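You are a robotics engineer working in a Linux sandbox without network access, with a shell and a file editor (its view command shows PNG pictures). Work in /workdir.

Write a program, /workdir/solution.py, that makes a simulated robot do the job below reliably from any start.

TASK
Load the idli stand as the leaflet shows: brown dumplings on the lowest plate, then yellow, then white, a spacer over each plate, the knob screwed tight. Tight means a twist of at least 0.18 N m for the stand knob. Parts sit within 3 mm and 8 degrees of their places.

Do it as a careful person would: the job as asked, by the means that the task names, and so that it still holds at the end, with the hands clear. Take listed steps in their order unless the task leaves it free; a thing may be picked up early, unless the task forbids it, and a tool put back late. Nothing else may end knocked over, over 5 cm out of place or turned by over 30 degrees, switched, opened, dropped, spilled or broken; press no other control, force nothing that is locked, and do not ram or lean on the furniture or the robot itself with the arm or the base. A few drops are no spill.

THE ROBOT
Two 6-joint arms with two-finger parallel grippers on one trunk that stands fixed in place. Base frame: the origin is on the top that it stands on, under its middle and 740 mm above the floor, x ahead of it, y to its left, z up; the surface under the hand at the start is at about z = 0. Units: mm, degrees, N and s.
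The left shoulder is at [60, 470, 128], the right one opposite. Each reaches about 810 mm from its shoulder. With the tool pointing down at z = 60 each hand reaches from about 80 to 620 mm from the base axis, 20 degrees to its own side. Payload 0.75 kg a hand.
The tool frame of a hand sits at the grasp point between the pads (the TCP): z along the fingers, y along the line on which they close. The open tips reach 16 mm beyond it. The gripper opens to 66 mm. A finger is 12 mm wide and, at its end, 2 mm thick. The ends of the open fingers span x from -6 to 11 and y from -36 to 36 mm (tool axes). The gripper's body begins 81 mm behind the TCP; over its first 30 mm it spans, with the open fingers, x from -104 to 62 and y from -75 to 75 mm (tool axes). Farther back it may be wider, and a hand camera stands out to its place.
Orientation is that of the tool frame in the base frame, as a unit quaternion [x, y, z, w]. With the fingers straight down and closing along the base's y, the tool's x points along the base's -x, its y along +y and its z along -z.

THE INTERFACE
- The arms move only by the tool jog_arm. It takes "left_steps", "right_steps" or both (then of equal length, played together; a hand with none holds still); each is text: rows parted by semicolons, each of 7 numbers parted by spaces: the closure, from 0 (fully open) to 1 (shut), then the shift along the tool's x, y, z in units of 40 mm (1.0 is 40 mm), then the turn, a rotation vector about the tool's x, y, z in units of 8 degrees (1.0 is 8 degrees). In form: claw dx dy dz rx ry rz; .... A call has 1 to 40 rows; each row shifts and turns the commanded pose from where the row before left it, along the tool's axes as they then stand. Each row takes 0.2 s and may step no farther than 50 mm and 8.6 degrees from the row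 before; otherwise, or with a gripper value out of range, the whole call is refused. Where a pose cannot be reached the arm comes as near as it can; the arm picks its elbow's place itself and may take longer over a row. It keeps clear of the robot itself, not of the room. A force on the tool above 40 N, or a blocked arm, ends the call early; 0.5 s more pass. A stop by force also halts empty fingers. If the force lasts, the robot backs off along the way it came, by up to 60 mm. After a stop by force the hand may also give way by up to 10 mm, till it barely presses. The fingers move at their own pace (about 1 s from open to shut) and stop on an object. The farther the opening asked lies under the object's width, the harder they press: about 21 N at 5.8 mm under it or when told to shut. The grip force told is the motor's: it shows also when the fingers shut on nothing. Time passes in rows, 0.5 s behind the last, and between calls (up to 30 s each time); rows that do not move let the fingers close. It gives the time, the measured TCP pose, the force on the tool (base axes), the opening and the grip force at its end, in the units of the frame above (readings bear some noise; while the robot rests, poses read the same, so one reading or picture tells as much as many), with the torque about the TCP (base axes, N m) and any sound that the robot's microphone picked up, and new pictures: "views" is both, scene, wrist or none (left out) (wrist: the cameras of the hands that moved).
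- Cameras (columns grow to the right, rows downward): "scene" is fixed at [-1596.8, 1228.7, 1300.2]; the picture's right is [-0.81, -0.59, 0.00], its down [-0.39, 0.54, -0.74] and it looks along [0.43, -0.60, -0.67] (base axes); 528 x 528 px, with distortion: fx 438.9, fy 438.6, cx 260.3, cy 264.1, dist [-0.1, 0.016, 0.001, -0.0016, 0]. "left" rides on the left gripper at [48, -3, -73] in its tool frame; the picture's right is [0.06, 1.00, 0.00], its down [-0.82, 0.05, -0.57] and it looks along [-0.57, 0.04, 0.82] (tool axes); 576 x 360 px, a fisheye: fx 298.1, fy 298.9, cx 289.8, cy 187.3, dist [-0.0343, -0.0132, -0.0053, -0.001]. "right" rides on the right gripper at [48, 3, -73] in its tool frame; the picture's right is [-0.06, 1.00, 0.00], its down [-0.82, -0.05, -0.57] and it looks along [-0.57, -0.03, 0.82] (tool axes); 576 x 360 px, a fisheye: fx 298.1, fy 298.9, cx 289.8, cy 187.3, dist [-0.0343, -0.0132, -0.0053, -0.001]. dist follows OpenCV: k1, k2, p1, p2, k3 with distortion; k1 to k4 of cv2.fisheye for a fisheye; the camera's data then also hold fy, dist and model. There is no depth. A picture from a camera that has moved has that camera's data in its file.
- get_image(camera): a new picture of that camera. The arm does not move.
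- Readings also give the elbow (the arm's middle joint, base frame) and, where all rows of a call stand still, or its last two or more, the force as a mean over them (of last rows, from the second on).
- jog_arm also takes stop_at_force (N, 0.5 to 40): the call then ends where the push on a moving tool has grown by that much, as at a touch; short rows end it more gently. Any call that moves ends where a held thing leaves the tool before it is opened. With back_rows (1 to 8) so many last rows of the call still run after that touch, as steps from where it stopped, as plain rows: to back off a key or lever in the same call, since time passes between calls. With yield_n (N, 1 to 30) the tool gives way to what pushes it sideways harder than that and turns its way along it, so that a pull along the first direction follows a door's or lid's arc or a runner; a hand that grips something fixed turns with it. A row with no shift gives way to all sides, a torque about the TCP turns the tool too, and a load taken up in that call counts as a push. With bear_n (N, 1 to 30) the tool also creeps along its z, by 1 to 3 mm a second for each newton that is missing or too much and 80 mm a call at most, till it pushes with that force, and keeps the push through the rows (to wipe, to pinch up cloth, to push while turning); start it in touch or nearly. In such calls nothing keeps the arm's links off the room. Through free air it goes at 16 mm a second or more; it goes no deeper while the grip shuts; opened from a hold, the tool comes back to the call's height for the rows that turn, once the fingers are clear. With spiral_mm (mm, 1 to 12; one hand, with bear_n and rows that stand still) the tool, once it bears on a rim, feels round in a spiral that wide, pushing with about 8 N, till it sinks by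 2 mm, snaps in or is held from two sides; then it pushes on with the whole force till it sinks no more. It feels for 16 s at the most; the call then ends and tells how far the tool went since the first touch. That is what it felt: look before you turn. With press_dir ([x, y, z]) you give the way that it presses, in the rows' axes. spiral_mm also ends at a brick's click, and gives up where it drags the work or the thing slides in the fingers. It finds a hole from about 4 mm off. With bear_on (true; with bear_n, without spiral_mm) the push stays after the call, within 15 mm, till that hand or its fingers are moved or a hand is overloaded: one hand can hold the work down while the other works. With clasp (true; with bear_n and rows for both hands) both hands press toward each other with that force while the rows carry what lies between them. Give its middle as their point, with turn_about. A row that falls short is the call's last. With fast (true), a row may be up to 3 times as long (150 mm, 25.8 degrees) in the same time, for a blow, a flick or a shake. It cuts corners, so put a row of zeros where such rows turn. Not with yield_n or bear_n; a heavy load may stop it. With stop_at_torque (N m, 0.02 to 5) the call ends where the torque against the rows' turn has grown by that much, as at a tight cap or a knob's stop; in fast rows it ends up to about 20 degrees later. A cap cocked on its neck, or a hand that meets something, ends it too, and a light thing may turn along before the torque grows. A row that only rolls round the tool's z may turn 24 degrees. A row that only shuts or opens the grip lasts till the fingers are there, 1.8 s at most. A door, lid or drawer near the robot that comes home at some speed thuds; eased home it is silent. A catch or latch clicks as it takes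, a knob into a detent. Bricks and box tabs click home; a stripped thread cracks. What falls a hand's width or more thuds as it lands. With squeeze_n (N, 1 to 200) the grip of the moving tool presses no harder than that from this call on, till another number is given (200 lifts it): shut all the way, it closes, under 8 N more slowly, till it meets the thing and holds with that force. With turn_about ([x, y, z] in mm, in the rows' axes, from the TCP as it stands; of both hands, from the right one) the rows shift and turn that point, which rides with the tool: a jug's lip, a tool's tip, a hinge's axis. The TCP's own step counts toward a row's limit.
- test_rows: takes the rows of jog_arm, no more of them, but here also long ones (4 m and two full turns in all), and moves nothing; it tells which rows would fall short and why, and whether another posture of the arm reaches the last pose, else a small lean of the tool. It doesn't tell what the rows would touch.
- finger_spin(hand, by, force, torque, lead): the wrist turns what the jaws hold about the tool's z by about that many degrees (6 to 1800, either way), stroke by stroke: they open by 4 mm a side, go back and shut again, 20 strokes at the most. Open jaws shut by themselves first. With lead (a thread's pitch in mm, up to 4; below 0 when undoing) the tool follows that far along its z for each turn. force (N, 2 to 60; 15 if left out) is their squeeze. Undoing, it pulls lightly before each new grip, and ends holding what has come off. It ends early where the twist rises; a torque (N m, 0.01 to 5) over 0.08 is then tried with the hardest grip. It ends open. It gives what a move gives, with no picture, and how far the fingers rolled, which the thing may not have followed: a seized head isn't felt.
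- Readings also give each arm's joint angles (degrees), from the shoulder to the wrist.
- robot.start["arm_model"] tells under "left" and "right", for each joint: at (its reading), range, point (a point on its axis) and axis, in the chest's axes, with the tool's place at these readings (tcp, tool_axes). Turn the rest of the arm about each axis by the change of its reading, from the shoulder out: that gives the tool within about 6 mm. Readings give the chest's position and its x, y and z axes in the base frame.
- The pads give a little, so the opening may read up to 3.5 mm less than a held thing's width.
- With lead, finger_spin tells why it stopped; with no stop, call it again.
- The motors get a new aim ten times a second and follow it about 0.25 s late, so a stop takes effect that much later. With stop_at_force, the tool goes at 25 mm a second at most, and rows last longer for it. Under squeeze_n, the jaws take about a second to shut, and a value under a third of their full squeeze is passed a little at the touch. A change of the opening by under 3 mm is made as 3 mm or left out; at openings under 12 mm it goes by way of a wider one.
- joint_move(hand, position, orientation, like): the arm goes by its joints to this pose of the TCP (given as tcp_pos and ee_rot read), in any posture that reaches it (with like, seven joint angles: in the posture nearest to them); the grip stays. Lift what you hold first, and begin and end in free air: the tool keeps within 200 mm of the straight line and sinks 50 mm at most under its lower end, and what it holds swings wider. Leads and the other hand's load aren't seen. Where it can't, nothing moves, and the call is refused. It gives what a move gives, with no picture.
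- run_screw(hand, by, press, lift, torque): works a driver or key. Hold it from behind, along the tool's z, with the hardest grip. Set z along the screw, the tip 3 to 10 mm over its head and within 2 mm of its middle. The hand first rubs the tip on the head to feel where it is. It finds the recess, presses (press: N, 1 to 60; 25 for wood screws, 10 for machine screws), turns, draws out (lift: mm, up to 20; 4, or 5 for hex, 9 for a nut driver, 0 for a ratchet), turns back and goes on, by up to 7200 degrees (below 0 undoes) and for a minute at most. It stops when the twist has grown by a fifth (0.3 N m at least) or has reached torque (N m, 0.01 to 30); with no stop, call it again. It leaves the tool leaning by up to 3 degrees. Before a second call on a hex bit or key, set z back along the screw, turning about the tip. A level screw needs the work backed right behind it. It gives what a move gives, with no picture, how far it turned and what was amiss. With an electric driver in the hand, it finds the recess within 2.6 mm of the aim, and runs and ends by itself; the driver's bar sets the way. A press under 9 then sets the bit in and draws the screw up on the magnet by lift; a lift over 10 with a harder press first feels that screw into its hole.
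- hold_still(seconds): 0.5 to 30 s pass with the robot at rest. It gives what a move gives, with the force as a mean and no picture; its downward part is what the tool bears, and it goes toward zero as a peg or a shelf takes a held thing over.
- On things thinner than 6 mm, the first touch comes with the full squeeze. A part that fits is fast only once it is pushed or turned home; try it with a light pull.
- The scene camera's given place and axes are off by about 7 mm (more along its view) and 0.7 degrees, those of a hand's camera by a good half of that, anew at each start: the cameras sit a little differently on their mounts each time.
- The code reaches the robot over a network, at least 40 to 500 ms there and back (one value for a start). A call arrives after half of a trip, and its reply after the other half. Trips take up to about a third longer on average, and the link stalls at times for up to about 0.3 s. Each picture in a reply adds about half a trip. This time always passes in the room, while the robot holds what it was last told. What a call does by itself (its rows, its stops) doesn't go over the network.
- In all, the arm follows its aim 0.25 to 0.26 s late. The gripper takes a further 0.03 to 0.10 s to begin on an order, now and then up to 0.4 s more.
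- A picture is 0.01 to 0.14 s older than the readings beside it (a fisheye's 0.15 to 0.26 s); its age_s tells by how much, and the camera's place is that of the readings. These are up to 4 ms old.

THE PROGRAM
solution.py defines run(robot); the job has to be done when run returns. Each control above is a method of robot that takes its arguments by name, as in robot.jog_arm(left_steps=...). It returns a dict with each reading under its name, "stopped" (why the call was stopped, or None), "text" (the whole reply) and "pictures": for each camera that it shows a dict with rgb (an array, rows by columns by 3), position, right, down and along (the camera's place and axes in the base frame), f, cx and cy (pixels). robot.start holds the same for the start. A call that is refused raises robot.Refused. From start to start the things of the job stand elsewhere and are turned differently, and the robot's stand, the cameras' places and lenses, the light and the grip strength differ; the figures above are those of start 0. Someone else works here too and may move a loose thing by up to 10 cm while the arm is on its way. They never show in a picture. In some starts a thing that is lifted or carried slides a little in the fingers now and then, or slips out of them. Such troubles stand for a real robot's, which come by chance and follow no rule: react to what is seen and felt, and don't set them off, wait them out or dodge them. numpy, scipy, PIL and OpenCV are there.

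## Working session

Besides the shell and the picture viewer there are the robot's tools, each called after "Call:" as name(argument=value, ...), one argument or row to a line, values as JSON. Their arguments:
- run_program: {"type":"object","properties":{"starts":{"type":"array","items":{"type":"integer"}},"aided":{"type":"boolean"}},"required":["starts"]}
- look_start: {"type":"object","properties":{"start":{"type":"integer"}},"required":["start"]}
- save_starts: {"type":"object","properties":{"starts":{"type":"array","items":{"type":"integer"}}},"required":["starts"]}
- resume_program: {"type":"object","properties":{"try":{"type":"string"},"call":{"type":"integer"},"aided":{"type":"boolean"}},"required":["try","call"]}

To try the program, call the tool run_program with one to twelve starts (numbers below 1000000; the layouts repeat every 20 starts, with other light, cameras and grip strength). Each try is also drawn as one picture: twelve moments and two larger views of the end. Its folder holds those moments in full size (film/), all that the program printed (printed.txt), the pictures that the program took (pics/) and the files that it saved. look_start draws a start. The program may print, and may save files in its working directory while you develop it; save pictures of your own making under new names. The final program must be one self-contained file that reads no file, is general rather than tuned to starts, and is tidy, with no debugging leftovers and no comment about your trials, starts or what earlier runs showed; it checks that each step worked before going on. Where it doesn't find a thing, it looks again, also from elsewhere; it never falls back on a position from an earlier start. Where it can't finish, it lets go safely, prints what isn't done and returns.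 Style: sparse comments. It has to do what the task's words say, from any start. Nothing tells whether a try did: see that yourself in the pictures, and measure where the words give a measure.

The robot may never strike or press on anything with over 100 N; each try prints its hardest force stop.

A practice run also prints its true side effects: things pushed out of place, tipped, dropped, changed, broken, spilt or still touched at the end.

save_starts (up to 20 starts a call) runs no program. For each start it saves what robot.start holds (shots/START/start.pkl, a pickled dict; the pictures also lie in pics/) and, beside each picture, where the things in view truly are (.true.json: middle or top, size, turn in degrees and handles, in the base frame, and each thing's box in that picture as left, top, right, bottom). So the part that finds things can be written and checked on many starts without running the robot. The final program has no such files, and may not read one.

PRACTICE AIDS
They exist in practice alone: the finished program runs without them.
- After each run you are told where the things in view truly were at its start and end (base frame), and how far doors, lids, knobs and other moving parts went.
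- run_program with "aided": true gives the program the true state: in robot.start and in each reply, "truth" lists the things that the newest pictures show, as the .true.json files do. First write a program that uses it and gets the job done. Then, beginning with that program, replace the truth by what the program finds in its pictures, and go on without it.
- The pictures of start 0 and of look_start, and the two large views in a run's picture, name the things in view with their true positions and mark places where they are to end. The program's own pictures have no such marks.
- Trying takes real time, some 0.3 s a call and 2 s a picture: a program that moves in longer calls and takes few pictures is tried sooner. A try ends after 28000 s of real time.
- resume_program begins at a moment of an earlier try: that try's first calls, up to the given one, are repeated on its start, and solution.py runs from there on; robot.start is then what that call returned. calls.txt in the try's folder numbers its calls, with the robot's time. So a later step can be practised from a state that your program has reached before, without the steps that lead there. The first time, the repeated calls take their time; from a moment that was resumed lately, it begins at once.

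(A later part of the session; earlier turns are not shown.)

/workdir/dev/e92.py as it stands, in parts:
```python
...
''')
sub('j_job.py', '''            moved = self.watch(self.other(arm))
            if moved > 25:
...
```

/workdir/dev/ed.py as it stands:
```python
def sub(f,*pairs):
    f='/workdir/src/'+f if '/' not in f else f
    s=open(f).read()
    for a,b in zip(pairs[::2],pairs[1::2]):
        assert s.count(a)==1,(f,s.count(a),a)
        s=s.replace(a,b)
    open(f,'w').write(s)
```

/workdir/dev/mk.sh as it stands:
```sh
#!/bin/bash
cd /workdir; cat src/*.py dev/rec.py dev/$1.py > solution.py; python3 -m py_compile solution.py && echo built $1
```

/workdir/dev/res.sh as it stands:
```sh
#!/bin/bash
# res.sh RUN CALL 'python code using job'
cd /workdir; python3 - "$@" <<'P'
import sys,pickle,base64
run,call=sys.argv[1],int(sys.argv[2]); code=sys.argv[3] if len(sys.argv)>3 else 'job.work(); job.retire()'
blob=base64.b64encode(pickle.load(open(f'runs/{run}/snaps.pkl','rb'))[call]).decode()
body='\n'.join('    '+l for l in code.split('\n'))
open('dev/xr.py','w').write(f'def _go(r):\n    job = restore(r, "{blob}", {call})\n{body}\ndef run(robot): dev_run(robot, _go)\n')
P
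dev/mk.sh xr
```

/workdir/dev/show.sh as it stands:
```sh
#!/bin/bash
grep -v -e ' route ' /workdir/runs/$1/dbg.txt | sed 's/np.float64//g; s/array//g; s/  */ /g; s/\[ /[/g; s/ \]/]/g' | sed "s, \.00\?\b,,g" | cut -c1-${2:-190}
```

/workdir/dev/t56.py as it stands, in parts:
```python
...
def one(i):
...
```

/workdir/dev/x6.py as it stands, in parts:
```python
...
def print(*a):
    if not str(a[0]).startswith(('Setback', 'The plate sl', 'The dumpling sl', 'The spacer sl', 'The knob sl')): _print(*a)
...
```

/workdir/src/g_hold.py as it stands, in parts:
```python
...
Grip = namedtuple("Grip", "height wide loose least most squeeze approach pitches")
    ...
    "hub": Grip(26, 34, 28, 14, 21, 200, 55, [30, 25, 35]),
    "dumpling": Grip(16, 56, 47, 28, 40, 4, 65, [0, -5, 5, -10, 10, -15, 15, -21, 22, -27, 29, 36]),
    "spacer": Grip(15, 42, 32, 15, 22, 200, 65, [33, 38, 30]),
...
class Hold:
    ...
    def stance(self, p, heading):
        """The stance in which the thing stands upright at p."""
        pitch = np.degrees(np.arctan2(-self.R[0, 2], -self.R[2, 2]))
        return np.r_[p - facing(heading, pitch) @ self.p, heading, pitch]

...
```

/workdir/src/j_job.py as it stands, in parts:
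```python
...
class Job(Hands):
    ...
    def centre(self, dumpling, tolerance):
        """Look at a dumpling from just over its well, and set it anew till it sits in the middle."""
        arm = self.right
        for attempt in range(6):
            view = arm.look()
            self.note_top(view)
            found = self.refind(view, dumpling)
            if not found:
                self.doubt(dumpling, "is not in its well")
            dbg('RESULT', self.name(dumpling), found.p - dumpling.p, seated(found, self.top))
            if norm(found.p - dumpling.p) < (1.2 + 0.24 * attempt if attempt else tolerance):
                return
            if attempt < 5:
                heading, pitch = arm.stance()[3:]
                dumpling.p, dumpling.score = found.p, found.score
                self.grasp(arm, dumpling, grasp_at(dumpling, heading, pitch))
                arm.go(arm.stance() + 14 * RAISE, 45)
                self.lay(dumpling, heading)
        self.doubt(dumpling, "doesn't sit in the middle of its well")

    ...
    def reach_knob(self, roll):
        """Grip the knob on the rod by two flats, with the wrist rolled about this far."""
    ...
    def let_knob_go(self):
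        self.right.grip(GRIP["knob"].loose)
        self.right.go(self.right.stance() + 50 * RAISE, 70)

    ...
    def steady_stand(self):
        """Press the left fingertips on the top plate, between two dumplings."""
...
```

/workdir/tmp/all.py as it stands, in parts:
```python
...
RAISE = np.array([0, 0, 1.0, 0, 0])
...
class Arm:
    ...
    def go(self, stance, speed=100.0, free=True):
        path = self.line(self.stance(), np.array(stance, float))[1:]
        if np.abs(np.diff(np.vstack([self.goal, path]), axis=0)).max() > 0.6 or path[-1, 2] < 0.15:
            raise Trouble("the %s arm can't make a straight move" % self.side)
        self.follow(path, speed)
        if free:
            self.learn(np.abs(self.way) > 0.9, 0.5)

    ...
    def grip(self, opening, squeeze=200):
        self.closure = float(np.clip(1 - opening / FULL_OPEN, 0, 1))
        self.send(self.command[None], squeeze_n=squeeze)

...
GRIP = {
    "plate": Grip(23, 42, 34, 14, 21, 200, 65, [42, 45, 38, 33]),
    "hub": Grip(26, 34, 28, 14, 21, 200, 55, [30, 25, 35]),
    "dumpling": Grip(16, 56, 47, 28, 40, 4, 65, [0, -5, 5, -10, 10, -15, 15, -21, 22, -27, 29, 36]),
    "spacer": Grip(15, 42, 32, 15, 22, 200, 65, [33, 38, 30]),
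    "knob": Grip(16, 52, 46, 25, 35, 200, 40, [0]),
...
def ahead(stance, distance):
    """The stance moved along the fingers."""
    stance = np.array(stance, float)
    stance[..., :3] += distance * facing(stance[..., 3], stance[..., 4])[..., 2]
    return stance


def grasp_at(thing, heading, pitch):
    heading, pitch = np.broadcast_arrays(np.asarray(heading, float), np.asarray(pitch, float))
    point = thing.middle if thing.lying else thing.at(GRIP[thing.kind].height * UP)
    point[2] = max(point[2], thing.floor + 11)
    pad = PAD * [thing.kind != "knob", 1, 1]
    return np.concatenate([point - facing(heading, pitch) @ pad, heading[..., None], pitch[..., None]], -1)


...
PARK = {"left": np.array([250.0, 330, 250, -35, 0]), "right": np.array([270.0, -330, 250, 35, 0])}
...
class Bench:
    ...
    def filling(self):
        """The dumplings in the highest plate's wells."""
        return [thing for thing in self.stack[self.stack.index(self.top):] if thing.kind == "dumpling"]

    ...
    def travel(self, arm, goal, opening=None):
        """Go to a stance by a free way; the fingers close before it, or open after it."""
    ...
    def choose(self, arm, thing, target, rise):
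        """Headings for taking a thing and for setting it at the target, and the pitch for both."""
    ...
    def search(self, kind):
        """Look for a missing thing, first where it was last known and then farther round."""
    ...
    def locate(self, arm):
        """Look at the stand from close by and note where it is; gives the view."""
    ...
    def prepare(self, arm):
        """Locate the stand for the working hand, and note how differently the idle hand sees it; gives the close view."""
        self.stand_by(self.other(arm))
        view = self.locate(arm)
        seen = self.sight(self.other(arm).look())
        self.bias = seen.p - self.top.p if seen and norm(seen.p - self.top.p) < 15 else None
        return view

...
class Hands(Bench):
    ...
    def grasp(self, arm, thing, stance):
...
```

```bash
cd /workdir && dev/show.sh 049_start312 | awk '$1>=700 && $1<=730' | cut -c1-150; cat > dev/t94.py <<'EOF'
import sys,pickle,numpy as np,re
# heights of the fingertips over the plate's foot at each grasp / release in a well, from the truth of the held dumpling
for run in sys.argv[1:]:
    L=[l for l in open(f'/workdir/runs/{run}/dbg.txt')]
    out=[]
    for l in L:
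        m=re.search(r'leave dumpling \[(.*?)\] miss \[(.*?)\] T\((\S+) (\S+) (\S+) ',l)
        if m:
            d=np.array(m.group(1).split(),float)
            if abs(d[2])<8: out.append('%.1f/%.1f'%(d[2],float(m.group(5))))
    print(run,len(out),' '.join(out))
EOF
python3 dev/t94.py 056_start409 056_start418 $(cd runs; ls -d 049_*)
```

```text
701 972.0 inhand spacer [-0. -0. 0.] [-0. -0. 0.] 0.85 0.85 T(0.5 1.6 -2.2 t10)
703 973.8 sight left plate [-0.24 1.25 0.] 0.56 1.00 -95.23 6 0.61 T(0.1 -0.3 0.0 y-0 t0)
704 975.9 settle right [0.62 0.83 2.02]
705 976.8 settled 1
706 978.5 probe 14 [1.21 0.17 2.71] 178.86 T(0.6 1.5 -1.9 t11) T(-0.2 -0.1 0.0 t0)
707 980.3 down [1.48 2.17 4.39]
708 982.0 down [2.29 2.34 4.21]
710 984.6 leave spacer [2.82 3.18 2.38] miss [2.5 2.87 9.17] T(0.1 1.0 -2.4 t3)
711 985.7 draw short 1 [-58.04 -59.7 -61.28 -62.77 -64.11 -65.24 -66.12 -66.67 -66.84 -66.57 -65.83 -64.59 -62.85 -60.64 -57.96]
714 988.3 on rod spacer [1.87 2.36 1.51] 0.78 1.00 30.24 [0. 0.4 -1.11] T(0.9 1.6 -1.5 t0)
714 988.3 SNAP 714 11
720 1001.7 sight left plate [7.59 3.34 0.] 0.73 0.98 -95.38 12 -0.19 T(1.2 0.7 0.0 y-0 t0)
722 1003.3 sight right plate [1.59 -0.23 0.] 0.73 1.00 -95.30 12 0.93 T(-0.4 1.0 0.0 y-0 t0)
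722 1003.3 inspect [-0.6 -0.68 0.] 0.95 1.00 yello off -1.3 -1.8 z 92 tilt 0
722 1003.3 inspect [2.68 -1.77 0.] 0.91 0.69 yello off 1.8 -2.9 z 92 tilt 0
722 1003.3 inspect [0.41 1.26 0.] 0.97 1.00 yello off 0.5 -0.3 z 92 tilt 0
722 1003.3 choose left plate 13.73 15.77 -150.00 -65.00 42
726 1009.6 refind plate [1.25 1.23 0.] 0.67 0.85 T(-1.5 -1.7 0.0 y-0 t0)
729 1012.8 close in plate 27 [0. -0. 0.] 0.67 0.61 0.83 0.13 T(-1.5 -1.7 0.0 y-0 t0)
730 1014.8 creep left -0.13 [-0.18 -0.84 0.34]
056_start409 14 -0.9/1.8 2.1/2.7 1.7/-0.4 3.5/-1.0 1.6/-0.2 -1.1/-0.5 0.8/0.9 2.6/-2.1 2.5/0.2 0.6/-0.1 3.6/0.1 0.6/-1.0 -0.3/0.6 1.4/-0.9
056_start418 12 1.1/1.1 5.8/2.5 1.7/6.0 1.5/4.3 0.8/-0.3 1.0/-1.4 0.5/-1.1 3.3/0.4 1.7/-0.3 1.3/0.2 1.4/-1.8 2.6/-1.2
049_start303 11 3.2/2.2 2.3/3.0 -0.4/0.7 -0.1/0.4 1.9/0.4 0.7/-0.9 3.5/0.4 1.0/-0.7 2.7/-0.3 -0.6/0.4 -1.1/0.6
049_start306 13 1.7/2.1 1.6/-0.1 1.1/1.3 4.1/0.7 1.9/-0.2 1.9/-1.6 0.6/0.1 0.9/-0.3 2.3/0.4 3.9/-0.2 3.3/0.4 1.7/2.8 0.4/0.1
049_start307 11 1.9/1.1 -0.7/1.2 1.1/2.4 1.6/-0.9 0.1/-0.2 1.2/0.2 -0.8/0.2 -0.8/1.7 3.4/0.3 1.4/-1.9 1.5/0.2
049_start310 12 3.2/1.7 0.9/0.5 1.5/2.3 -0.2/0.6 2.0/-0.6 1.2/-0.3 0.3/-0.8 -0.5/-0.1 0.5/-0.5 1.6/0.4 1.8/-0.5 2.7/-1.1
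049_start311 10 1.5/1.0 1.2/3.5 1.2/1.0 -1.5/2.0 2.4/-0.6 1.5/-0.0 0.6/-1.1 2.1/-1.5 0.2/0.0 2.1/0.4
049_start312 12 -0.2/-0.1 -0.8/1.3 0.1/3.5 0.6/-1.3 3.0/0.4 1.1/-0.7 1.7/-2.0 2.4/-0.8 0.5/0.1 1.8/-0.5 1.3/0.5 1.4/-0.8
```

```bash
cd /workdir && cat > tmp/ab.txt <<'EOF'
def lower():
    T = REC.r.get_image(camera='scene').get('truth') or []
    return [(t['name'][:2], *map(int, t['centre'][:2])) for t in T if 'dumpl' in t['name'] and t['centre'][2] < 120 or 'knob' in t['name']]
job.prepare(job.right)
print(lower())
for k in range(12):
    d = job.filling[k % 3]
    _, heading, pitch = job.choose(job.right, d, d, 35)
    job.travel(job.right, ahead(grasp_at(d, heading, pitch), -65), GRIP['dumpling'].loose)
    job.centre(d, 0.0)
    print(k, lower())
job.prepare(job.right)
print(lower())
EOF
dev/res.sh 056_start409 1118 "$(cat tmp/ab.txt)"
```

```text
built xr
```

Call:
resume_program(
  try="056_start409",
  call=1118,
  aided=true,
)

```text
start 409: the program ran to its end; ended at 2060 s after 332 calls; force stops 0; side effects: none; picture: runs/067_start409/film.png
truly, at the start (base frame, mm): idli stand middle [319.0, -24.0, 92.0], turned -109.0 degrees; idli plate middle [249.0, 163.0, 18.0], turned -90.0 degrees; brass spacer middle [425.0, -183.0, 15.0], turned -90.0 degrees; brown dumpling middle [218.0, -200.0, 23.0], turned -90.0 degrees; brown dumpling middle [287.0, -275.0, 23.0], turned -90.0 degrees; brown dumpling middle [356.0, -350.0, 23.0], turned -90.0 degrees; idli plate middle [249.0, 327.0, 18.0], turned -90.0 degrees; brass spacer middle [425.0, -238.0, 15.0], turned -90.0 degrees; yellow dumpling middle [287.0, -200.0, 23.0], turned -90.0 degrees; yellow dumpling middle [356.0, -275.0, 23.0], turned -90.0 degrees; yellow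 dumpling middle [218.0, -350.0, 23.0], turned -90.0 degrees; idli plate middle [391.0, 245.0, 18.0], turned -90.0 degrees; brass spacer middle [425.0, -293.0, 15.0], turned -90.0 degrees; white dumpling middle [356.0, -200.0, 23.0], turned -90.0 degrees; white dumpling middle [218.0, -275.0, 23.0], turned -90.0 degrees; white dumpling middle [287.0, -350.0, 23.0], turned -90.0 degrees
truly, at the end (base frame, mm): idli stand middle [304.0, -62.0, 92.0], turned -124.0 degrees; idli plate middle [303.0, -62.0, 34.0], turned -19.0 degrees; brown dumpling middle [277.0, -33.0, 41.0], turned -43.0 degrees; idli plate middle [304.0, -62.0, 134.0], turned -17.0 degrees; yellow dumpling middle [316.0, -26.0, 91.0], turned 138.0 degrees; yellow dumpling middle [265.0, -74.0, 91.0], turned 167.0 degrees; idli plate middle [303.0, -62.0, 84.0], turned -76.0 degrees; brass spacer middle [304.0, -61.0, 159.0], turned -67.0 degrees; white dumpling middle [345.0, -52.0, 141.0], turned -30.0 degrees; white dumpling middle [275.0, -32.0, 141.0], turned -169.0 degrees; white dumpling middle [292.0, -100.0, 141.0], turned -65.0 degrees; stand knob middle [304.0, -62.0, 181.0], turned 138.0 degrees; blue tray middle [320.0, -275.0, 7.0], turned -90.0 degrees; leaflet middle [571.0, -35.0, 133.0], turned -90.0 degrees; green tray middle [320.0, 245.0, 7.0], turned -90.0 degrees
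[('br', 277, -33), ('ye', 314, -24), ('ye', 264, -72), ('st', 304, -62)]
0 [('br', 277, -33), ('ye', 314, -24), ('ye', 264, -72), ('st', 304, -62)]
1 [('br', 277, -33), ('ye', 314, -24), ('ye', 264, -72), ('st', 304, -62)]
2 [('br', 277, -33), ('ye', 314, -24), ('ye', 264, -72), ('st', 304, -62)]
3 [('br', 277, -33), ('ye', 315, -26), ('ye', 265, -74), ('st', 304, -62)]
4 [('br', 277, -33), ('ye', 315, -26), ('ye', 265, -74), ('st', 304, -62)]
5 [('br', 277, -33), ('ye', 316, -26), ('ye', 265, -74), ('st', 304, -62)]
6 [('br', 277, -33), ('ye', 316, -26), ('ye', 265, -74), ('st', 304, -62)]
7 [('br', 277, -33), ('ye', 316, -26), ('ye', 265, -74), ('st', 304, -62)]
8 [('br', 277, -33), ('ye', 316, -26), ('ye', 265, -74), ('st', 304, -62)]
9 [('br', 277, -33), ('ye', 316, -26), ('ye', 265, -74), ('st', 304, -62)]
10 [('br', 277, -33), ('ye', 316, -26), ('ye', 265, -74), ('st', 304, -62)]
11 [('br', 277, -33), ('ye', 316, -26), ('ye', 265, -74), ('st', 304, -62)]
[('br', 277, -33), ('ye', 316, -26), ('ye', 265, -74), ('st', 304, -62)]
```

```bash
cd /workdir && cp -r src src_v3 && cd dev && python3 - <<'EOF'
from ed import sub
sub('g_hold.py', '"dumpling": Grip(16, 56, 47, 28,', '"dumpling": Grip(16, 56, 42, 28,')
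sub('j_job.py', '''                self.grasp(arm, dumpling, grasp_at(dumpling, heading, pitch))
''', '''                arm.grip(47)
                # Fingertips that rub on the well's wall shake the stand, so the grip is a high one.
                self.grasp(arm, dumpling, grasp_at(dumpling, heading, pitch) + 3 * RAISE)
''')
EOF
cd .. && diff -r src src_v3; sed -i 's/range(12)/range(24)/; s/print(k, lower())/now = lower(); print(k, now) if now != was else None; was = now/; s/^print(lower())$/was = lower(); print(was)/' tmp/ab.txt && dev/res.sh 056_start409 1118 "$(cat tmp/ab.txt)"
```

```text
diff -r src/g_hold.py src_v3/g_hold.py
11c11
<     "dumpling": Grip(16, 56, 42, 28, 40, 4, 65, [0, -5, 5, -10, 10, -15, 15, -21, 22, -27, 29, 36]),
---
>     "dumpling": Grip(16, 56, 47, 28, 40, 4, 65, [0, -5, 5, -10, 10, -15, 15, -21, 22, -27, 29, 36]),
diff -r src/j_job.py src_v3/j_job.py
207,209c207
<                 arm.grip(47)
<                 # Fingertips that rub on the well's wall shake the stand, so the grip is a high one.
<                 self.grasp(arm, dumpling, grasp_at(dumpling, heading, pitch) + 3 * RAISE)
---
>                 self.grasp(arm, dumpling, grasp_at(dumpling, heading, pitch))
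built xr
```

Call:
resume_program(
  try="056_start409",
  call=1118,
  aided=true,
)

```text
start 409: the program ran to its end; ended at 2569 s after 739 calls; force stops 0; side effects: none; picture: runs/068_start409/film.png
truly, at the start (base frame, mm): idli stand middle [319.0, -24.0, 92.0], turned -109.0 degrees; idli plate middle [249.0, 163.0, 18.0], turned -90.0 degrees; brass spacer middle [425.0, -183.0, 15.0], turned -90.0 degrees; brown dumpling middle [218.0, -200.0, 23.0], turned -90.0 degrees; brown dumpling middle [287.0, -275.0, 23.0], turned -90.0 degrees; brown dumpling middle [356.0, -350.0, 23.0], turned -90.0 degrees; idli plate middle [249.0, 327.0, 18.0], turned -90.0 degrees; brass spacer middle [425.0, -238.0, 15.0], turned -90.0 degrees; yellow dumpling middle [287.0, -200.0, 23.0], turned -90.0 degrees; yellow dumpling middle [356.0, -275.0, 23.0], turned -90.0 degrees; yellow dumpling middle [218.0, -350.0, 23.0], turned -90.0 degrees; idli plate middle [391.0, 245.0, 18.0], turned -90.0 degrees; brass spacer middle [425.0, -293.0, 15.0], turned -90.0 degrees; white dumpling middle [356.0, -200.0, 23.0], turned -90.0 degrees; white dumpling middle [218.0, -275.0, 23.0], turned -90.0 degrees; white dumpling middle [287.0, -350.0, 23.0], turned -90.0 degrees
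truly, at the end (base frame, mm): idli stand middle [304.0, -62.0, 92.0], turned -124.0 degrees; idli plate middle [303.0, -62.0, 34.0], turned -19.0 degrees; brown dumpling middle [277.0, -33.0, 41.0], turned -43.0 degrees; idli plate middle [304.0, -62.0, 134.0], turned -17.0 degrees; yellow dumpling middle [314.0, -24.0, 91.0], turned 138.0 degrees; yellow dumpling middle [264.0, -72.0, 91.0], turned 167.0 degrees; idli plate middle [303.0, -62.0, 84.0], turned -76.0 degrees; brass spacer middle [304.0, -61.0, 159.0], turned -68.0 degrees; white dumpling middle [344.0, -53.0, 141.0], turned -30.0 degrees; white dumpling middle [276.0, -33.0, 141.0], turned -167.0 degrees; white dumpling middle [291.0, -101.0, 141.0], turned -65.0 degrees; stand knob middle [304.0, -62.0, 181.0], turned 138.0 degrees; blue tray middle [320.0, -275.0, 7.0], turned -90.0 degrees; leaflet middle [571.0, -35.0, 133.0], turned -90.0 degrees; green tray middle [320.0, 245.0, 7.0], turned -90.0 degrees
[('br', 277, -33), ('ye', 314, -24), ('ye', 264, -72), ('st', 304, -62)]
[('br', 277, -33), ('ye', 314, -24), ('ye', 264, -72), ('st', 304, -62)]
```

```bash
cd /workdir && for r in 067 068; do echo $r; dev/show.sh ${r}_start409 | grep -E " shut " | awk '{printf "%s ", $4}'; echo; dev/show.sh ${r}_start409 | grep -E "SETBACK|poor"; python3 - $r <<'EOF'
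import sys,re,numpy as np
L=open(f'/workdir/runs/{sys.argv[1]}_start409/dbg.txt').read().split('\n')
est=[];tru=[];after=False
for l in L:
    if ' leave dumpling' in l: after=True
    m=re.search(r'RESULT \w+ \[(.*?)\] \w+ off (\S+) (\S+)',l)
    if m and after: est.append(np.hypot(*np.array(m.group(1).split(),float)[:2])); tru.append(np.hypot(float(m.group(2)),float(m.group(3)))); after=False
print(len(est),'est',np.round(est,1),'\ntrue',np.round(tru,1), 'rms',np.sqrt(np.mean(np.square(est))),np.sqrt(np.mean(np.square(tru))))
EOF
done
```

```text
067
32.10 32.60 31.90 31.00 33.00 29.70 30.60 32.80 32.10 33.00 29.70 30.40 
12 est [0.8 0.3 0.7 0.  0.9 1.  1.2 0.6 0.7 1.1 0.3 1.2] 
true [1.2 0.2 0.2 0.  1.  1.6 1.4 1.  1.6 1.  1.  1.2] rms 0.8312891594786176 1.0731573354670165
068
31.70 32.60 29.70 32.30 30.80 32.30 32.10 33.00 32.30 29.70 29.30 31.50 30.10 32.10 32.30 31.00 31.20 33.00 31.90 29.70 31.90 29.70 31.90 29.30 33.00 29.90 29.00 
27 est [1.2 0.  0.8 1.5 0.6 0.8 0.8 1.9 0.6 0.7 0.4 0.4 0.8 1.1 0.8 0.6 0.4 0.
 1.2 0.  0.3 0.  1.5 0.9 0.6 0.9 1.2] 
true [1.2 1.  1.6 1.4 0.  1.6 1.6 1.8 0.2 0.2 1.2 0.  1.2 1.  0.2 1.  1.  0.
 1.2 0.2 0.2 0.2 2.  1.2 1.  1.6 1. ] rms 0.8806689376705517 1.1010096376609164
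```

```bash
cd /workdir/dev && python3 - <<'EOF'
from ed import sub
sub('g_hold.py', '"dumpling": Grip(16, 56, 42, 28,', '"dumpling": Grip(16, 56, 42, 27,')
EOF
cd .. && cat > tmp/ab2.txt <<'EOF'
def lower():
    T = REC.r.get_image(camera='scene').get('truth') or []
    return [(t['name'][:2], *map(int, t['centre'][:2])) for t in T if 'dumpl' in t['name'] or 'knob' in t['name']] + [t['yaw'] for t in T if 'plate' in t['name']]
print(lower())
job.travel(job.left, PARK['left'])
for k in range(8):
    job.locate(job.right)
    job.reach_knob(55)
    job.steady_stand()
    job.right.grip(GRIP['knob'].loose)
    job.left.go(job.left.stance() + 45 * RAISE, 40)
    job.left.go(ahead(job.left.stance(), -90), 90)
    job.let_knob_go()
    print(k, lower())
EOF
dev/res.sh 056_start409 1118 "$(cat tmp/ab2.txt)"
```

```text
built xr
```

Call:
resume_program(
  try="056_start409",
  call=1118,
  aided=true,
)

```text
start 409: the program ran to its end; ended at 1978 s after 233 calls; force stops 0; side effects: none; picture: runs/069_start409/film.png
truly, at the start (base frame, mm): idli stand middle [319.0, -24.0, 92.0], turned -109.0 degrees; idli plate middle [249.0, 163.0, 18.0], turned -90.0 degrees; brass spacer middle [425.0, -183.0, 15.0], turned -90.0 degrees; brown dumpling middle [218.0, -200.0, 23.0], turned -90.0 degrees; brown dumpling middle [287.0, -275.0, 23.0], turned -90.0 degrees; brown dumpling middle [356.0, -350.0, 23.0], turned -90.0 degrees; idli plate middle [249.0, 327.0, 18.0], turned -90.0 degrees; brass spacer middle [425.0, -238.0, 15.0], turned -90.0 degrees; yellow dumpling middle [287.0, -200.0, 23.0], turned -90.0 degrees; yellow dumpling middle [356.0, -275.0, 23.0], turned -90.0 degrees; yellow dumpling middle [218.0, -350.0, 23.0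], turned -90.0 degrees; idli plate middle [391.0, 245.0, 18.0], turned -90.0 degrees; brass spacer middle [425.0, -293.0, 15.0], turned -90.0 degrees; white dumpling middle [356.0, -200.0, 23.0], turned -90.0 degrees; white dumpling middle [218.0, -275.0, 23.0], turned -90.0 degrees; white dumpling middle [287.0, -350.0, 23.0], turned -90.0 degrees
truly, at the end (base frame, mm): idli stand middle [303.0, -62.0, 92.0], turned -126.0 degrees; idli plate middle [303.0, -62.0, 34.0], turned -21.0 degrees; brown dumpling middle [342.0, -56.0, 41.0], turned -156.0 degrees; brown dumpling middle [277.0, -32.0, 41.0], turned -45.0 degrees; idli plate middle [303.0, -62.0, 134.0], turned -19.0 degrees; brass spacer middle [303.0, -62.0, 109.0], turned -117.0 degrees; yellow dumpling middle [315.0, -25.0, 91.0], turned 136.0 degrees; yellow dumpling middle [331.0, -92.0, 91.0], turned -10.0 degrees; yellow dumpling middle [263.0, -71.0, 91.0], turned 165.0 degrees; idli plate middle [303.0, -63.0, 84.0], turned -78.0 degrees; brass spacer middle [303.0, -62.0, 159.0], turned -69.0 degrees; white dumpling middle [345.0, -54.0, 141.0], turned -27.0 degrees; white dumpling middle [278.0, -32.0, 141.0], turned -171.0 degrees; white dumpling middle [291.0, -101.0, 141.0], turned -68.0 degrees; stand knob middle [303.0, -62.0, 181.0], turned 135.0 degrees; green tray middle [320.0, 245.0, 7.0], turned -90.0 degrees
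[('br', 342, -54), ('br', 277, -33), ('ye', 314, -24), ('ye', 333, -90), ('ye', 264, -72), ('wh', 345, -52), ('wh', 277, -32), ('wh', 292, -101), ('st', 304, -62), -19.0, -17.0, -76.0]
0 [('br', 342, -54), ('br', 277, -33), ('ye', 314, -25), ('ye', 333, -91), ('ye', 264, -72), ('wh', 345, -53), ('wh', 277, -32), ('wh', 292, -101), ('st', 304, -62), -19.0, -17.0, -77.0]
1 [('br', 342, -55), ('br', 277, -33), ('ye', 315, -25), ('ye', 333, -91), ('ye', 264, -72), ('wh', 345, -53), ('wh', 278, -32), ('wh', 292, -101), ('st', 304, -62), -19.0, -18.0, -77.0]
2 [('br', 342, -55), ('br', 277, -32), ('ye', 315, -25), ('ye', 332, -91), ('ye', 263, -72), ('wh', 345, -54), ('wh', 277, -32), ('wh', 291, -101), ('st', 303, -62), -20.0, -18.0, -77.0]
3 [('br', 342, -55), ('br', 277, -32), ('ye', 315, -25), ('ye', 332, -91), ('ye', 263, -72), ('wh', 345, -54), ('wh', 277, -32), ('wh', 291, -101), ('st', 303, -62), -20.0, -18.0, -78.0]
4 [('br', 342, -55), ('br', 277, -32), ('ye', 315, -25), ('ye', 332, -91), ('ye', 263, -72), ('wh', 345, -54), ('wh', 278, -32), ('wh', 291, -101), ('st', 303, -62), -20.0, -18.0, -78.0]
5 [('br', 342, -55), ('br', 277, -32), ('ye', 315, -25), ('ye', 331, -91), ('ye', 263, -71), ('wh', 345, -54), ('wh', 278, -32), ('wh', 291, -101), ('st', 303, -62), -20.0, -19.0, -78.0]
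6 [('br', 342, -55), ('br', 277, -32), ('ye', 315, -25), ('ye', 331, -91), ('ye', 263, -71), ('wh', 345, -54), ('wh', 278, -32), ('wh', 291, -101), ('st', 303, -62), -21.0, -19.0, -78.0]
7 [('br', 342, -56), ('br', 277, -32), ('ye', 315, -25), ('ye', 331, -92), ('ye', 263, -71), ('wh', 345, -54), ('wh', 278, -32), ('wh', 291, -101), ('st', 303, -62), -21.0, -19.0, -78.0]
```

```bash
cd /workdir
dev/mk.sh x3
```

```text
built x3
```

Call:
run_program(
  starts=[489,492,494,495,497,498],
  aided=true,
)

```text
start 489: the program ran to its end; ended at 1623 s after 1131 calls; force stops 0; side effects: none; picture: runs/070_start489/film.png
truly, at the start (base frame, mm): idli stand middle [319.0, -25.0, 92.0], turned -109.0 degrees; idli plate middle [249.0, 163.0, 18.0], turned -90.0 degrees; brass spacer middle [425.0, -183.0, 15.0], turned -90.0 degrees; brown dumpling middle [218.0, -200.0, 23.0], turned -90.0 degrees; brown dumpling middle [287.0, -275.0, 23.0], turned -90.0 degrees; brown dumpling middle [356.0, -350.0, 23.0], turned -90.0 degrees; idli plate middle [249.0, 327.0, 18.0], turned -90.0 degrees; brass spacer middle [425.0, -238.0, 15.0], turned -90.0 degrees; yellow dumpling middle [287.0, -200.0, 23.0], turned -90.0 degrees; yellow dumpling middle [356.0, -275.0, 23.0], turned -90.0 degrees; yellow dumpling middle [218.0, -350.0, 23.0], turned -90.0 degrees; idli plate middle [391.0, 245.0, 18.0], turned -90.0 degrees; brass spacer middle [425.0, -293.0, 15.0], turned -90.0 degrees; white dumpling middle [356.0, -200.0, 23.0], turned -90.0 degrees; white dumpling middle [218.0, -275.0, 23.0], turned -90.0 degrees; white dumpling middle [287.0, -350.0, 23.0], turned -90.0 degrees
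truly, at the end (base frame, mm): idli stand middle [304.0, -72.0, 92.0], turned -130.0 degrees; idli plate middle [304.0, -72.0, 34.0], turned -22.0 degrees; brown dumpling middle [279.0, -40.0, 41.0], turned -47.0 degrees; idli plate middle [304.0, -72.0, 134.0], turned -26.0 degrees; yellow dumpling middle [320.0, -34.0, 91.0], turned 123.0 degrees; idli plate middle [304.0, -72.0, 84.0], turned -84.0 degrees; brass spacer middle [304.0, -72.0, 159.0], turned -116.0 degrees; white dumpling middle [345.0, -68.0, 141.0], turned -80.0 degrees; white dumpling middle [281.0, -39.0, 141.0], turned -36.0 degrees; white dumpling middle [286.0, -108.0, 141.0], turned -71.0 degrees; stand knob middle [304.0, -71.0, 181.0], turned 136.0 degrees; blue tray middle [320.0, -275.0, 7.0], turned -90.0 degrees; green tray middle [320.0, 245.0, 7.0], turned -90.0 degrees; leaflet middle [571.0, -35.0, 133.0], turned -90.0 degrees
The stand is loaded, and its knob is tightened with 0.37 N m.

start 492: the program ran to its end; ended at 1441 s after 1031 calls; force stops 0; side effects: none; picture: runs/070_start492/film.png
truly, at the start (base frame, mm): idli stand middle [363.0, -41.0, 92.0], turned -97.0 degrees; idli plate middle [303.0, 177.0, 18.0], turned -90.0 degrees; brown dumpling middle [268.0, -200.0, 23.0], turned -90.0 degrees; brown dumpling middle [337.0, -275.0, 23.0], turned -90.0 degrees; brown dumpling middle [406.0, -350.0, 23.0], turned -90.0 degrees; idli plate middle [302.0, 341.0, 18.0], turned -90.0 degrees; brass spacer middle [475.0, -238.0, 15.0], turned -90.0 degrees; yellow dumpling middle [337.0, -200.0, 23.0], turned -90.0 degrees; yellow dumpling middle [406.0, -275.0, 23.0], turned -90.0 degrees; yellow dumpling middle [268.0, -350.0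, 23.0], turned -90.0 degrees; idli plate middle [445.0, 259.0, 18.0], turned -90.0 degrees; brass spacer middle [475.0, -293.0, 15.0], turned -90.0 degrees; white dumpling middle [406.0, -200.0, 23.0], turned -90.0 degrees; white dumpling middle [268.0, -275.0, 23.0], turned -90.0 degrees; white dumpling middle [337.0, -350.0, 23.0], turned -90.0 degrees; stand knob middle [475.0, -358.0, 16.0], turned -90.0 degrees
truly, at the end (base frame, mm): idli stand middle [301.0, -67.0, 92.0], turned -114.0 degrees; idli plate middle [301.0, -67.0, 34.0], turned -18.0 degrees; brown dumpling middle [273.0, -36.0, 41.0], turned -8.0 degrees; idli plate middle [301.0, -66.0, 134.0], turned -20.0 degrees; brass spacer middle [300.0, -67.0, 159.0], turned -148.0 degrees; yellow dumpling middle [314.0, -29.0, 91.0], turned 142.0 degrees; yellow dumpling middle [261.0, -73.0, 91.0], turned -93.0 degrees; idli plate middle [301.0, -67.0, 84.0], turned -80.0 degrees; white dumpling middle [340.0, -59.0, 141.0], turned -99.0 degrees; white dumpling middle [274.0, -35.0, 141.0], turned -163.0 degrees; white dumpling middle [286.0, -105.0, 141.0], turned -62.0 degrees; stand knob middle [301.0, -67.0, 181.0], turned 150.0 degrees; blue tray middle [370.0, -275.0, 7.0], turned -90.0 degrees; green tray middle [373.0, 259.0, 7.0], turned -90.0 degrees
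Setback: the spacer beside it is new there
The stand is loaded, and its knob is tightened with 0.34 N m.

start 494: the program ran to its end; ended at 1324 s after 998 calls; force stops 0; side effects: none; picture: runs/070_start494/film.png
truly, at the start (base frame, mm): idli stand middle [385.0, -23.0, 92.0], turned -107.0 degrees; idli plate middle [299.0, 163.0, 18.0], turned -90.0 degrees; brass spacer middle [475.0, -183.0, 15.0], turned -90.0 degrees; brown dumpling middle [268.0, -200.0, 23.0], turned -90.0 degrees; brown dumpling middle [337.0, -275.0, 23.0], turned -90.0 degrees; brown dumpling middle [406.0, -350.0, 23.0], turned -90.0 degrees; idli plate middle [299.0, 327.0, 18.0], turned -90.0 degrees; brass spacer middle [475.0, -238.0, 15.0], turned -90.0 degrees; yellow dumpling middle [337.0, -200.0, 23.0], turned -90.0 degrees; yellow dumpling middle [406.0, -275.0, 23.0], turned -90.0 degrees; yellow dumpling middle [268.0, -350.0, 23.0], turned -90.0 degrees; idli plate middle [441.0, 245.0, 18.0], turned -90.0 degrees; brass spacer middle [475.0, -293.0, 15.0], turned -90.0 degrees; white dumpling middle [406.0, -200.0, 23.0], turned -90.0 degrees; white dumpling middle [268.0, -275.0, 23.0], turned -90.0 degrees; white dumpling middle [337.0, -350.0, 23.0], turned -90.0 degrees
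truly, at the end (base frame, mm): idli stand middle [310.0, -71.0, 92.0], turned -111.0 degrees; idli plate middle [310.0, -71.0, 34.0], turned -5.0 degrees; brown dumpling middle [277.0, -48.0, 41.0], turned -30.0 degrees; idli plate middle [310.0, -71.0, 134.0], turned -8.0 degrees; yellow dumpling middle [314.0, -30.0, 91.0], turned 55.0 degrees; idli plate middle [310.0, -71.0, 84.0], turned -66.0 degrees; brass spacer middle [310.0, -71.0, 159.0], turned -101.0 degrees; white dumpling middle [347.0, -56.0, 141.0], turned -125.0 degrees; white dumpling middle [277.0, -46.0, 141.0], turned -154.0 degrees; white dumpling middle [303.0, -111.0, 141.0], turned -49.0 degrees; stand knob middle [310.0, -71.0, 181.0], turned 124.0 degrees; blue tray middle [370.0, -275.0, 7.0], turned -90.0 degrees; green tray middle [370.0, 245.0, 7.0], turned -90.0 degrees
The stand is loaded, and its knob is tightened with 0.38 N m.

start 495: the program ran to its end; ended at 1632 s after 1020 calls; force stops 0; side effects: none; picture: runs/070_start495/film.png
truly, at the start (base frame, mm): idli stand middle [380.0, -63.0, 92.0], turned -90.0 degrees; idli plate middle [299.0, 113.0, 18.0], turned -90.0 degrees; brass spacer middle [475.0, -233.0, 15.0], turned -90.0 degrees; brown dumpling middle [268.0, -250.0, 23.0], turned -90.0 degrees; brown dumpling middle [337.0, -325.0, 23.0], turned -90.0 degrees; brown dumpling middle [406.0, -400.0, 23.0], turned -90.0 degrees; idli plate middle [299.0, 277.0, 18.0], turned -90.0 degrees; brass spacer middle [475.0, -288.0, 15.0], turned -90.0 degrees; yellow dumpling middle [337.0, -250.0, 23.0], turned -90.0 degrees; yellow dumpling middle [406.0, -325.0, 23.0], turned -90.0 degrees; yellow dumpling middle [268.0, -400.0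, 23.0], turned -90.0 degrees; idli plate middle [441.0, 195.0, 18.0], turned -90.0 degrees; brass spacer middle [475.0, -343.0, 15.0], turned -90.0 degrees; white dumpling middle [406.0, -250.0, 23.0], turned -90.0 degrees; white dumpling middle [268.0, -325.0, 23.0], turned -90.0 degrees; white dumpling middle [337.0, -400.0, 23.0], turned -90.0 degrees
truly, at the end (base frame, mm): idli stand middle [351.0, -100.0, 92.0], turned 138.0 degrees; idli plate middle [351.0, -99.0, 34.0], turned -133.0 degrees; brown dumpling middle [342.0, -139.0, 41.0], turned 92.0 degrees; brown dumpling middle [321.0, -71.0, 41.0], turned 57.0 degrees; idli plate middle [351.0, -100.0, 134.0], turned -134.0 degrees; yellow dumpling middle [380.0, -126.0, 91.0], turned 23.0 degrees; yellow dumpling middle [312.0, -112.0, 91.0], turned -111.0 degrees; yellow dumpling middle [359.0, -60.0, 91.0], turned 163.0 degrees; idli plate middle [351.0, -99.0, 84.0], turned 168.0 degrees; brass spacer middle [351.0, -99.0, 159.0], turned 106.0 degrees; white dumpling middle [341.0, -139.0, 141.0], turned 120.0 degrees; white dumpling middle [391.0, -89.0, 141.0], turned 85.0 degrees; white dumpling middle [321.0, -72.0, 141.0], turned -174.0 degrees; stand knob middle [351.0, -100.0, 181.0], turned 60.0 degrees; blue tray middle [370.0, -325.0, 7.0], turned -90.0 degrees; green tray middle [370.0, 195.0, 7.0], turned -90.0 degrees
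The stand is loaded, and its knob is tightened with 0.41 N m.

start 497: the program ran to its end; ended at 1477 s after 1067 calls; force stops 0; side effects: none; picture: runs/070_start497/film.png
truly, at the start (base frame, mm): idli stand middle [340.0, -48.0, 92.0], turned -89.0 degrees; idli plate middle [253.0, 175.0, 18.0], turned -89.0 degrees; brown dumpling middle [218.0, -200.0, 23.0], turned -90.0 degrees; brown dumpling middle [287.0, -275.0, 23.0], turned -90.0 degrees; brown dumpling middle [356.0, -350.0, 23.0], turned -90.0 degrees; idli plate middle [248.0, 339.0, 18.0], turned -89.0 degrees; brass spacer middle [425.0, -238.0, 15.0], turned -90.0 degrees; yellow dumpling middle [287.0, -200.0, 23.0], turned -90.0 degrees; yellow dumpling middle [356.0, -275.0, 23.0], turned -90.0 degrees; yellow dumpling middle [218.0, -350.0, 23.0], turned -90.0 degrees; idli plate middle [392.0, 260.0, 18.0], turned -89.0 degrees; brass spacer middle [425.0, -293.0, 15.0], turned -90.0 degrees; white dumpling middle [356.0, -200.0, 23.0], turned -90.0 degrees; white dumpling middle [218.0, -275.0, 23.0], turned -90.0 degrees; white dumpling middle [287.0, -350.0, 23.0], turned -90.0 degrees; stand knob middle [425.0, -358.0, 16.0], turned -90.0 degrees
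truly, at the end (base frame, mm): idli stand middle [307.0, -70.0, 92.0], turned -95.0 degrees; idli plate middle [307.0, -70.0, 34.0], turned -6.0 degrees; brown dumpling middle [275.0, -47.0, 41.0], turned -33.0 degrees; idli plate middle [307.0, -70.0, 134.0], turned -6.0 degrees; yellow dumpling middle [311.0, -29.0, 91.0], turned 142.0 degrees; yellow dumpling middle [341.0, -93.0, 91.0], turned -2.0 degrees; idli plate middle [307.0, -70.0, 84.0], turned -65.0 degrees; brass spacer middle [307.0, -70.0, 159.0], turned -105.0 degrees; white dumpling middle [344.0, -52.0, 141.0], turned -63.0 degrees; white dumpling middle [274.0, -47.0, 141.0], turned -156.0 degrees; white dumpling middle [303.0, -110.0, 141.0], turned -52.0 degrees; stand knob middle [307.0, -70.0, 181.0], turned 144.0 degrees; blue tray middle [320.0, -275.0, 7.0], turned -90.0 degrees; green tray middle [321.0, 259.0, 7.0], turned -89.0 degrees
The stand is loaded, and its knob is tightened with 0.37 N m.

start 498: the program ran to its end; ended at 1896 s after 1266 calls; force stops 0; side effects: none; picture: runs/070_start498/film.png
truly, at the start (base frame, mm): idli stand middle [281.0, -51.0, 92.0], turned -108.0 degrees; idli plate middle [250.0, 165.0, 18.0], turned -89.0 degrees; brass spacer middle [416.0, -207.0, 15.0], turned -89.0 degrees; brown dumpling middle [209.0, -229.0, 23.0], turned -89.0 degrees; brown dumpling middle [280.0, -303.0, 23.0], turned -89.0 degrees; brown dumpling middle [351.0, -376.0, 23.0], turned -89.0 degrees; idli plate middle [246.0, 329.0, 18.0], turned -89.0 degrees; brass spacer middle [417.0, -262.0, 15.0], turned -89.0 degrees; yellow dumpling middle [278.0, -228.0, 23.0], turned -89.0 degrees; yellow dumpling middle [349.0, -301.0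, 23.0], turned -89.0 degrees; yellow dumpling middle [213.0, -379.0, 23.0], turned -89.0 degrees; idli plate middle [390.0, 250.0, 18.0], turned -89.0 degrees; brass spacer middle [419.0, -317.0, 15.0], turned -89.0 degrees; white dumpling middle [347.0, -226.0, 23.0], turned -89.0 degrees; white dumpling middle [211.0, -304.0, 23.0], turned -89.0 degrees; white dumpling middle [282.0, -378.0, 23.0], turned -89.0 degrees
truly, at the end (base frame, mm): idli stand middle [282.0, -59.0, 92.0], turned -133.0 degrees; idli plate middle [282.0, -59.0, 34.0], turned -26.0 degrees; brown dumpling middle [258.0, -26.0, 41.0], turned -15.0 degrees; idli plate middle [282.0, -59.0, 134.0], turned -21.0 degrees; yellow dumpling middle [297.0, -20.0, 91.0], turned 139.0 degrees; idli plate middle [282.0, -59.0, 84.0], turned -80.0 degrees; brass spacer middle [282.0, -59.0, 159.0], turned -135.0 degrees; white dumpling middle [323.0, -54.0, 141.0], turned -106.0 degrees; white dumpling middle [257.0, -27.0, 141.0], turned -124.0 degrees; white dumpling middle [268.0, -97.0, 141.0], turned -60.0 degrees; stand knob middle [282.0, -59.0, 181.0], turned 129.0 degrees; blue tray middle [313.0, -302.0, 7.0], turned -89.0 degrees; green tray middle [319.0, 249.0, 7.0], turned -89.0 degrees
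Setback: the left hand was stopped: stopped in row 10 (left hand): the held thing left the tool; the commanded pose is now the measured one
The plate slipped out of the fingers.
The stand is loaded, and its knob is tightened with 0.38 N m.
```

```bash
cd /workdir && cp tmp/final_v3.py solution.py; timeout 550 python3 dev/t93.py $(cd runs; ls -d 070_*) | grep -E "final|moved [3-9]"; cat > dev/t95.py <<'EOF'
import sys,re,numpy as np
for group in sys.argv[1:]:
    import glob
    first=[];again=[];w=[];n=0
    for f in sorted(glob.glob(f'/workdir/runs/{group}_*/dbg.txt')):
        n+=1; state=None; prev=None
        for l in open(f):
            if ' SNAP ' in l: prev=None
            if ' leave dumpling' in l: state='again' if prev else 'first'; prev=True
            m=re.search(r'RESULT \w+ \[(.*?)\] \w+ off (\S+) (\S+)',l)
            if m and state: (first if state=='first' else again).append((np.hypot(*np.array(m.group(1).split(),float)[:2]),np.hypot(float(m.group(2)),float(m.group(3))))); state=None
    for name,a in (('first',first),('again',again)):
        a=np.array(a); print(group,n,name,len(a),'rms est/true',np.sqrt((a**2).mean(0)).round(2),'max',a.max(0).round(1))
EOF
python3 dev/t95.py 049 056 070; for r in runs/070_*; do echo $r; dev/show.sh $(basename $r) | grep -E "SETBACK|poor|turn plate" | cut -c1-150; done
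```

```text
070_start489 1132 final [0.4 1.  2.1 0.9 0.7 0.2 1.  0.9 1.1]
    209 213 (0, 2) moved 4.0 now 1.4 
070_start492 1032 final [0.8 1.  0.9 1.2 1.2 0.7 0.8 1.1 1.4]
    384 385 (1, 0) moved 4.2 now 2.9 
    748 749 (2, 1) moved 3.0 now 1.0 
070_start494 999 final [0.8 1.3 1.4 0.4 0.9 1.4 0.7 1.4 1.1]
    187 194 (0, 2) moved 3.6 now 1.1 leavedump
    523 527 (1, 1) moved 3.7 now 1.5 leavedump
070_start495 1021 final [1.  0.  0.2 1.5 1.2 0.3 0.7 0.7 0.8]
    182 186 (0, 2) moved 3.6 now 0.7 
    502 506 (1, 1) moved 3.0 now 0.2 leavedump
070_start497 1068 final [1.6 0.7 1.4 0.5 0.4 0.3 1.1 0.8 1.4]
    278 281 (0, 1) moved 3.0 now 0.3 leavedump
070_start498 1267 final [1.5 1.  0.7 1.1 0.8 0.4 0.8 0.7 1.5]
    157 163 (0, 2) moved 4.5 now 0.7 leavedump
    419 422 (1, 0) moved 4.2 now 1.9 
    511 512 (1, 1) moved 3.6 now 1.9 
    539 540 (1, 0) moved 3.8 now 3.4 hub
    723 726 (1, 1) moved 3.2 now 0.8 leavedump
049 6 first 54 rms est/true [1.14 1.34] max [2.7 2.8]
049 6 again 15 rms est/true [0.85 1.09] max [1.5 2.1]
056 2 first 18 rms est/true [1.29 1.43] max [2.9 3. ]
056 2 again 7 rms est/true [0.78 1.32] max [1.3 2.2]
070 6 first 55 rms est/true [1.45 1.43] max [2.8 3.1]
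070 6 again 34 rms est/true [1.06 1.15] max [2.3 2.3]
runs/070_start489
runs/070_start492
419 583.3 SETBACK the spacer beside it is new there 
runs/070_start494
runs/070_start495
runs/070_start497
runs/070_start498
528 758.1 turn plate 4.47 14.18 145.00 30
547 791.8 turn plate -5.40 14.15 155.00 30
566 826.0 turn plate -7.73 13.93 160.00 30
586 862.8 turn plate -8.84 14.04 160.00 30
606 899.4 turn plate -8.69 14.02 160.00 30
626 936.0 turn plate -7.30 13.96 155.00 30
801 1183.7 SETBACK the left hand was stopped: stopped in row 10 (left hand): the held thing left the tool; the commanded pose is now the measured one 
```

```bash
cd /workdir && dev/show.sh 070_start498 170 | awk '$1>=340 && $1<=660' | grep -E "sight|turn plate|hub|leave plate|leave spacer|inhand plate|SNAP|down " | cut -c1-140
```

```text
340 501.8 leave plate [0.64 -0.45 0.98] miss [0.42 -0.43 6.68] T(0.4 -0.0 1.0 y-0 t1)
342 505.0 SNAP 342 7
347 512.7 sight right plate [0.91 -0.69 0.] 0.73 1.00 -90.24 12 0.39 T(0.1 0.2 0.0 y-1 t0)
349 514.5 sight left plate [0.12 -0.08 0.] 0.48 1.00 -90.33 None None T(-0.0 0.3 0.0 y-0 t0)
374 552.9 sight right plate [0.7 -0.64 0.] 0.48 0.77 -90.07 9 0.49 T(-0.6 0.8 0.0 y-1 t0)
385 566.2 sight right plate [0.98 0.37 0.] 0.65 0.86 -90.35 9 1.93 T(-1.7 0.2 0.0 y-0 t1)
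405 591.6 sight right plate [-0.26 -0.12 0.] 0.65 0.88 -90.37 8 2.58 T(-1.4 0.1 0.0 y-0 t2)
427 619.2 sight right plate [-0.78 0.04 0.] 0.65 0.89 -92.47 8 2.25 T(-0.6 0.1 0.0 y-0 t2)
427 619.2 SNAP 427 8
452 659.1 sight right plate [-1.69 0.28 0.] 0.49 0.72 -93.02 5 -1.38 T(1.2 -0.0 0.0 y0 t2)
460 669.4 sight right plate [0.86 0.36 0.] 0.72 0.85 -94.64 9 0.21 T(0.2 -0.1 0.0 y-0 t0)
481 696.0 sight right plate [0.02 0.05 0.] 0.73 0.86 -94.68 10 0.07 T(0.2 -0.1 0.0 y-0 t0)
481 696.0 SNAP 481 9
507 734.3 sight right plate [0.54 0.06 0.] 0.51 0.74 -94.66 9 0.85 T(-0.3 -0.1 0.0 y-0 t0)
522 751.6 sight right plate [-0.59 -0.25 0.] 0.74 0.84 -94.74 9 0.17 T(0.3 0.0 0.0 y-0 t0)
522 751.6 SNAP 522 10
526 756.5 sight right plate [0.14 0.01 0.] 0.84 1.00 -94.60 12 0.33 T(0.2 0.1 0.0 y-0 t0)
528 758.1 sight left plate [0.03 -0.04 0.] 0.56 1.00 -94.62 None None T(0.1 0.1 0.0 y-0 t0)
528 758.1 turn plate 4.47 14.18 145.00 30
532 765.9 sight right plate [-0.09 -0.27 0.] 0.65 0.85 -94.70 10 0.20 T(0.2 0.3 0.0 y-0 t0)
540 778.4 hub 17.00 [-0.54 -0.22 0.25]
547 791.8 sight right plate [-1.17 -0.07 0.] 0.86 1.00 -84.73 12 -0.06 T(0.3 0.3 0.0 y-0 t0)
547 791.8 turn plate -5.40 14.15 155.00 30
551 800.0 sight right plate [0.06 -0.49 0.] 0.67 0.85 -84.34 10 0.28 T(0.3 0.9 0.0 y-0 t0)
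559 812.4 hub 17.00 [-0.84 0.49 0.06]
566 826.0 sight right plate [0.42 0.21 0.] 0.85 1.00 -82.40 12 0.04 T(-0.1 -0.3 0.0 y-0 t0)
566 826.0 turn plate -7.73 13.93 160.00 30
570 834.9 sight right plate [-0.25 -0.21 0.] 0.68 0.85 -82.28 10 0.49 T(0.1 -0.1 0.0 y-0 t0)
579 848.4 hub 17.80 [-0.49 0.09 0.18]
586 862.8 sight right plate [-0.14 -0.05 0.] 0.86 1.00 -81.29 12 0.31 T(-0.7 -0.1 0.0 y-0 t0)
586 862.8 turn plate -8.84 14.04 160.00 30
590 871.7 sight right plate [-0.12 -0.41 0.] 0.69 0.85 -81.25 10 0.28 T(-0.6 0.4 0.0 y-1 t0)
599 885.1 hub 17.00 [0.51 0.48 -0.47]
606 899.4 sight right plate [0.07 0.2 0.] 0.85 1.00 -81.44 12 0.08 T(-0.6 0.2 0.0 y-0 t0)
606 899.4 turn plate -8.69 14.02 160.00 30
610 908.2 sight right plate [-0.51 -0.39 0.] 0.69 0.85 -81.36 10 0.22 T(-0.1 0.6 0.0 y-0 t0)
619 921.8 hub 17.50 [-0.44 0.36 -0.04]
626 936.0 sight right plate [0.02 0.07 0.] 0.86 1.00 -82.83 12 0.32 T(-0.2 0.5 0.0 y0 t0)
626 936.0 turn plate -7.30 13.96 155.00 30
630 944.4 sight right plate [-0.16 -0.07 0.] 0.65 0.85 -82.59 10 0.54 T(-0.0 0.5 0.0 y-0 t0)
638 956.8 hub 17.00 [-0.39 0.45 -1.]
645 970.7 sight right plate [0.41 0.2 0.] 0.85 0.99 -84.32 12 0.33 T(-0.4 0.3 0.0 y-0 t0)
648 973.8 sight right plate [0.02 0.19 0.] 0.85 1.00 -84.39 12 0.08 T(-0.4 0.2 0.0 y-0 t0)
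650 975.4 sight left plate [0.02 -0.08 0.] 0.57 1.00 -84.43 None None T(-0.4 0.2 0.0 y-0 t0)
655 987.3 sight right plate [1.19 -0.33 0.] 0.70 0.84 -84.26 9 0.39 T(-1.6 0.5 0.0 y-1 t0)
```

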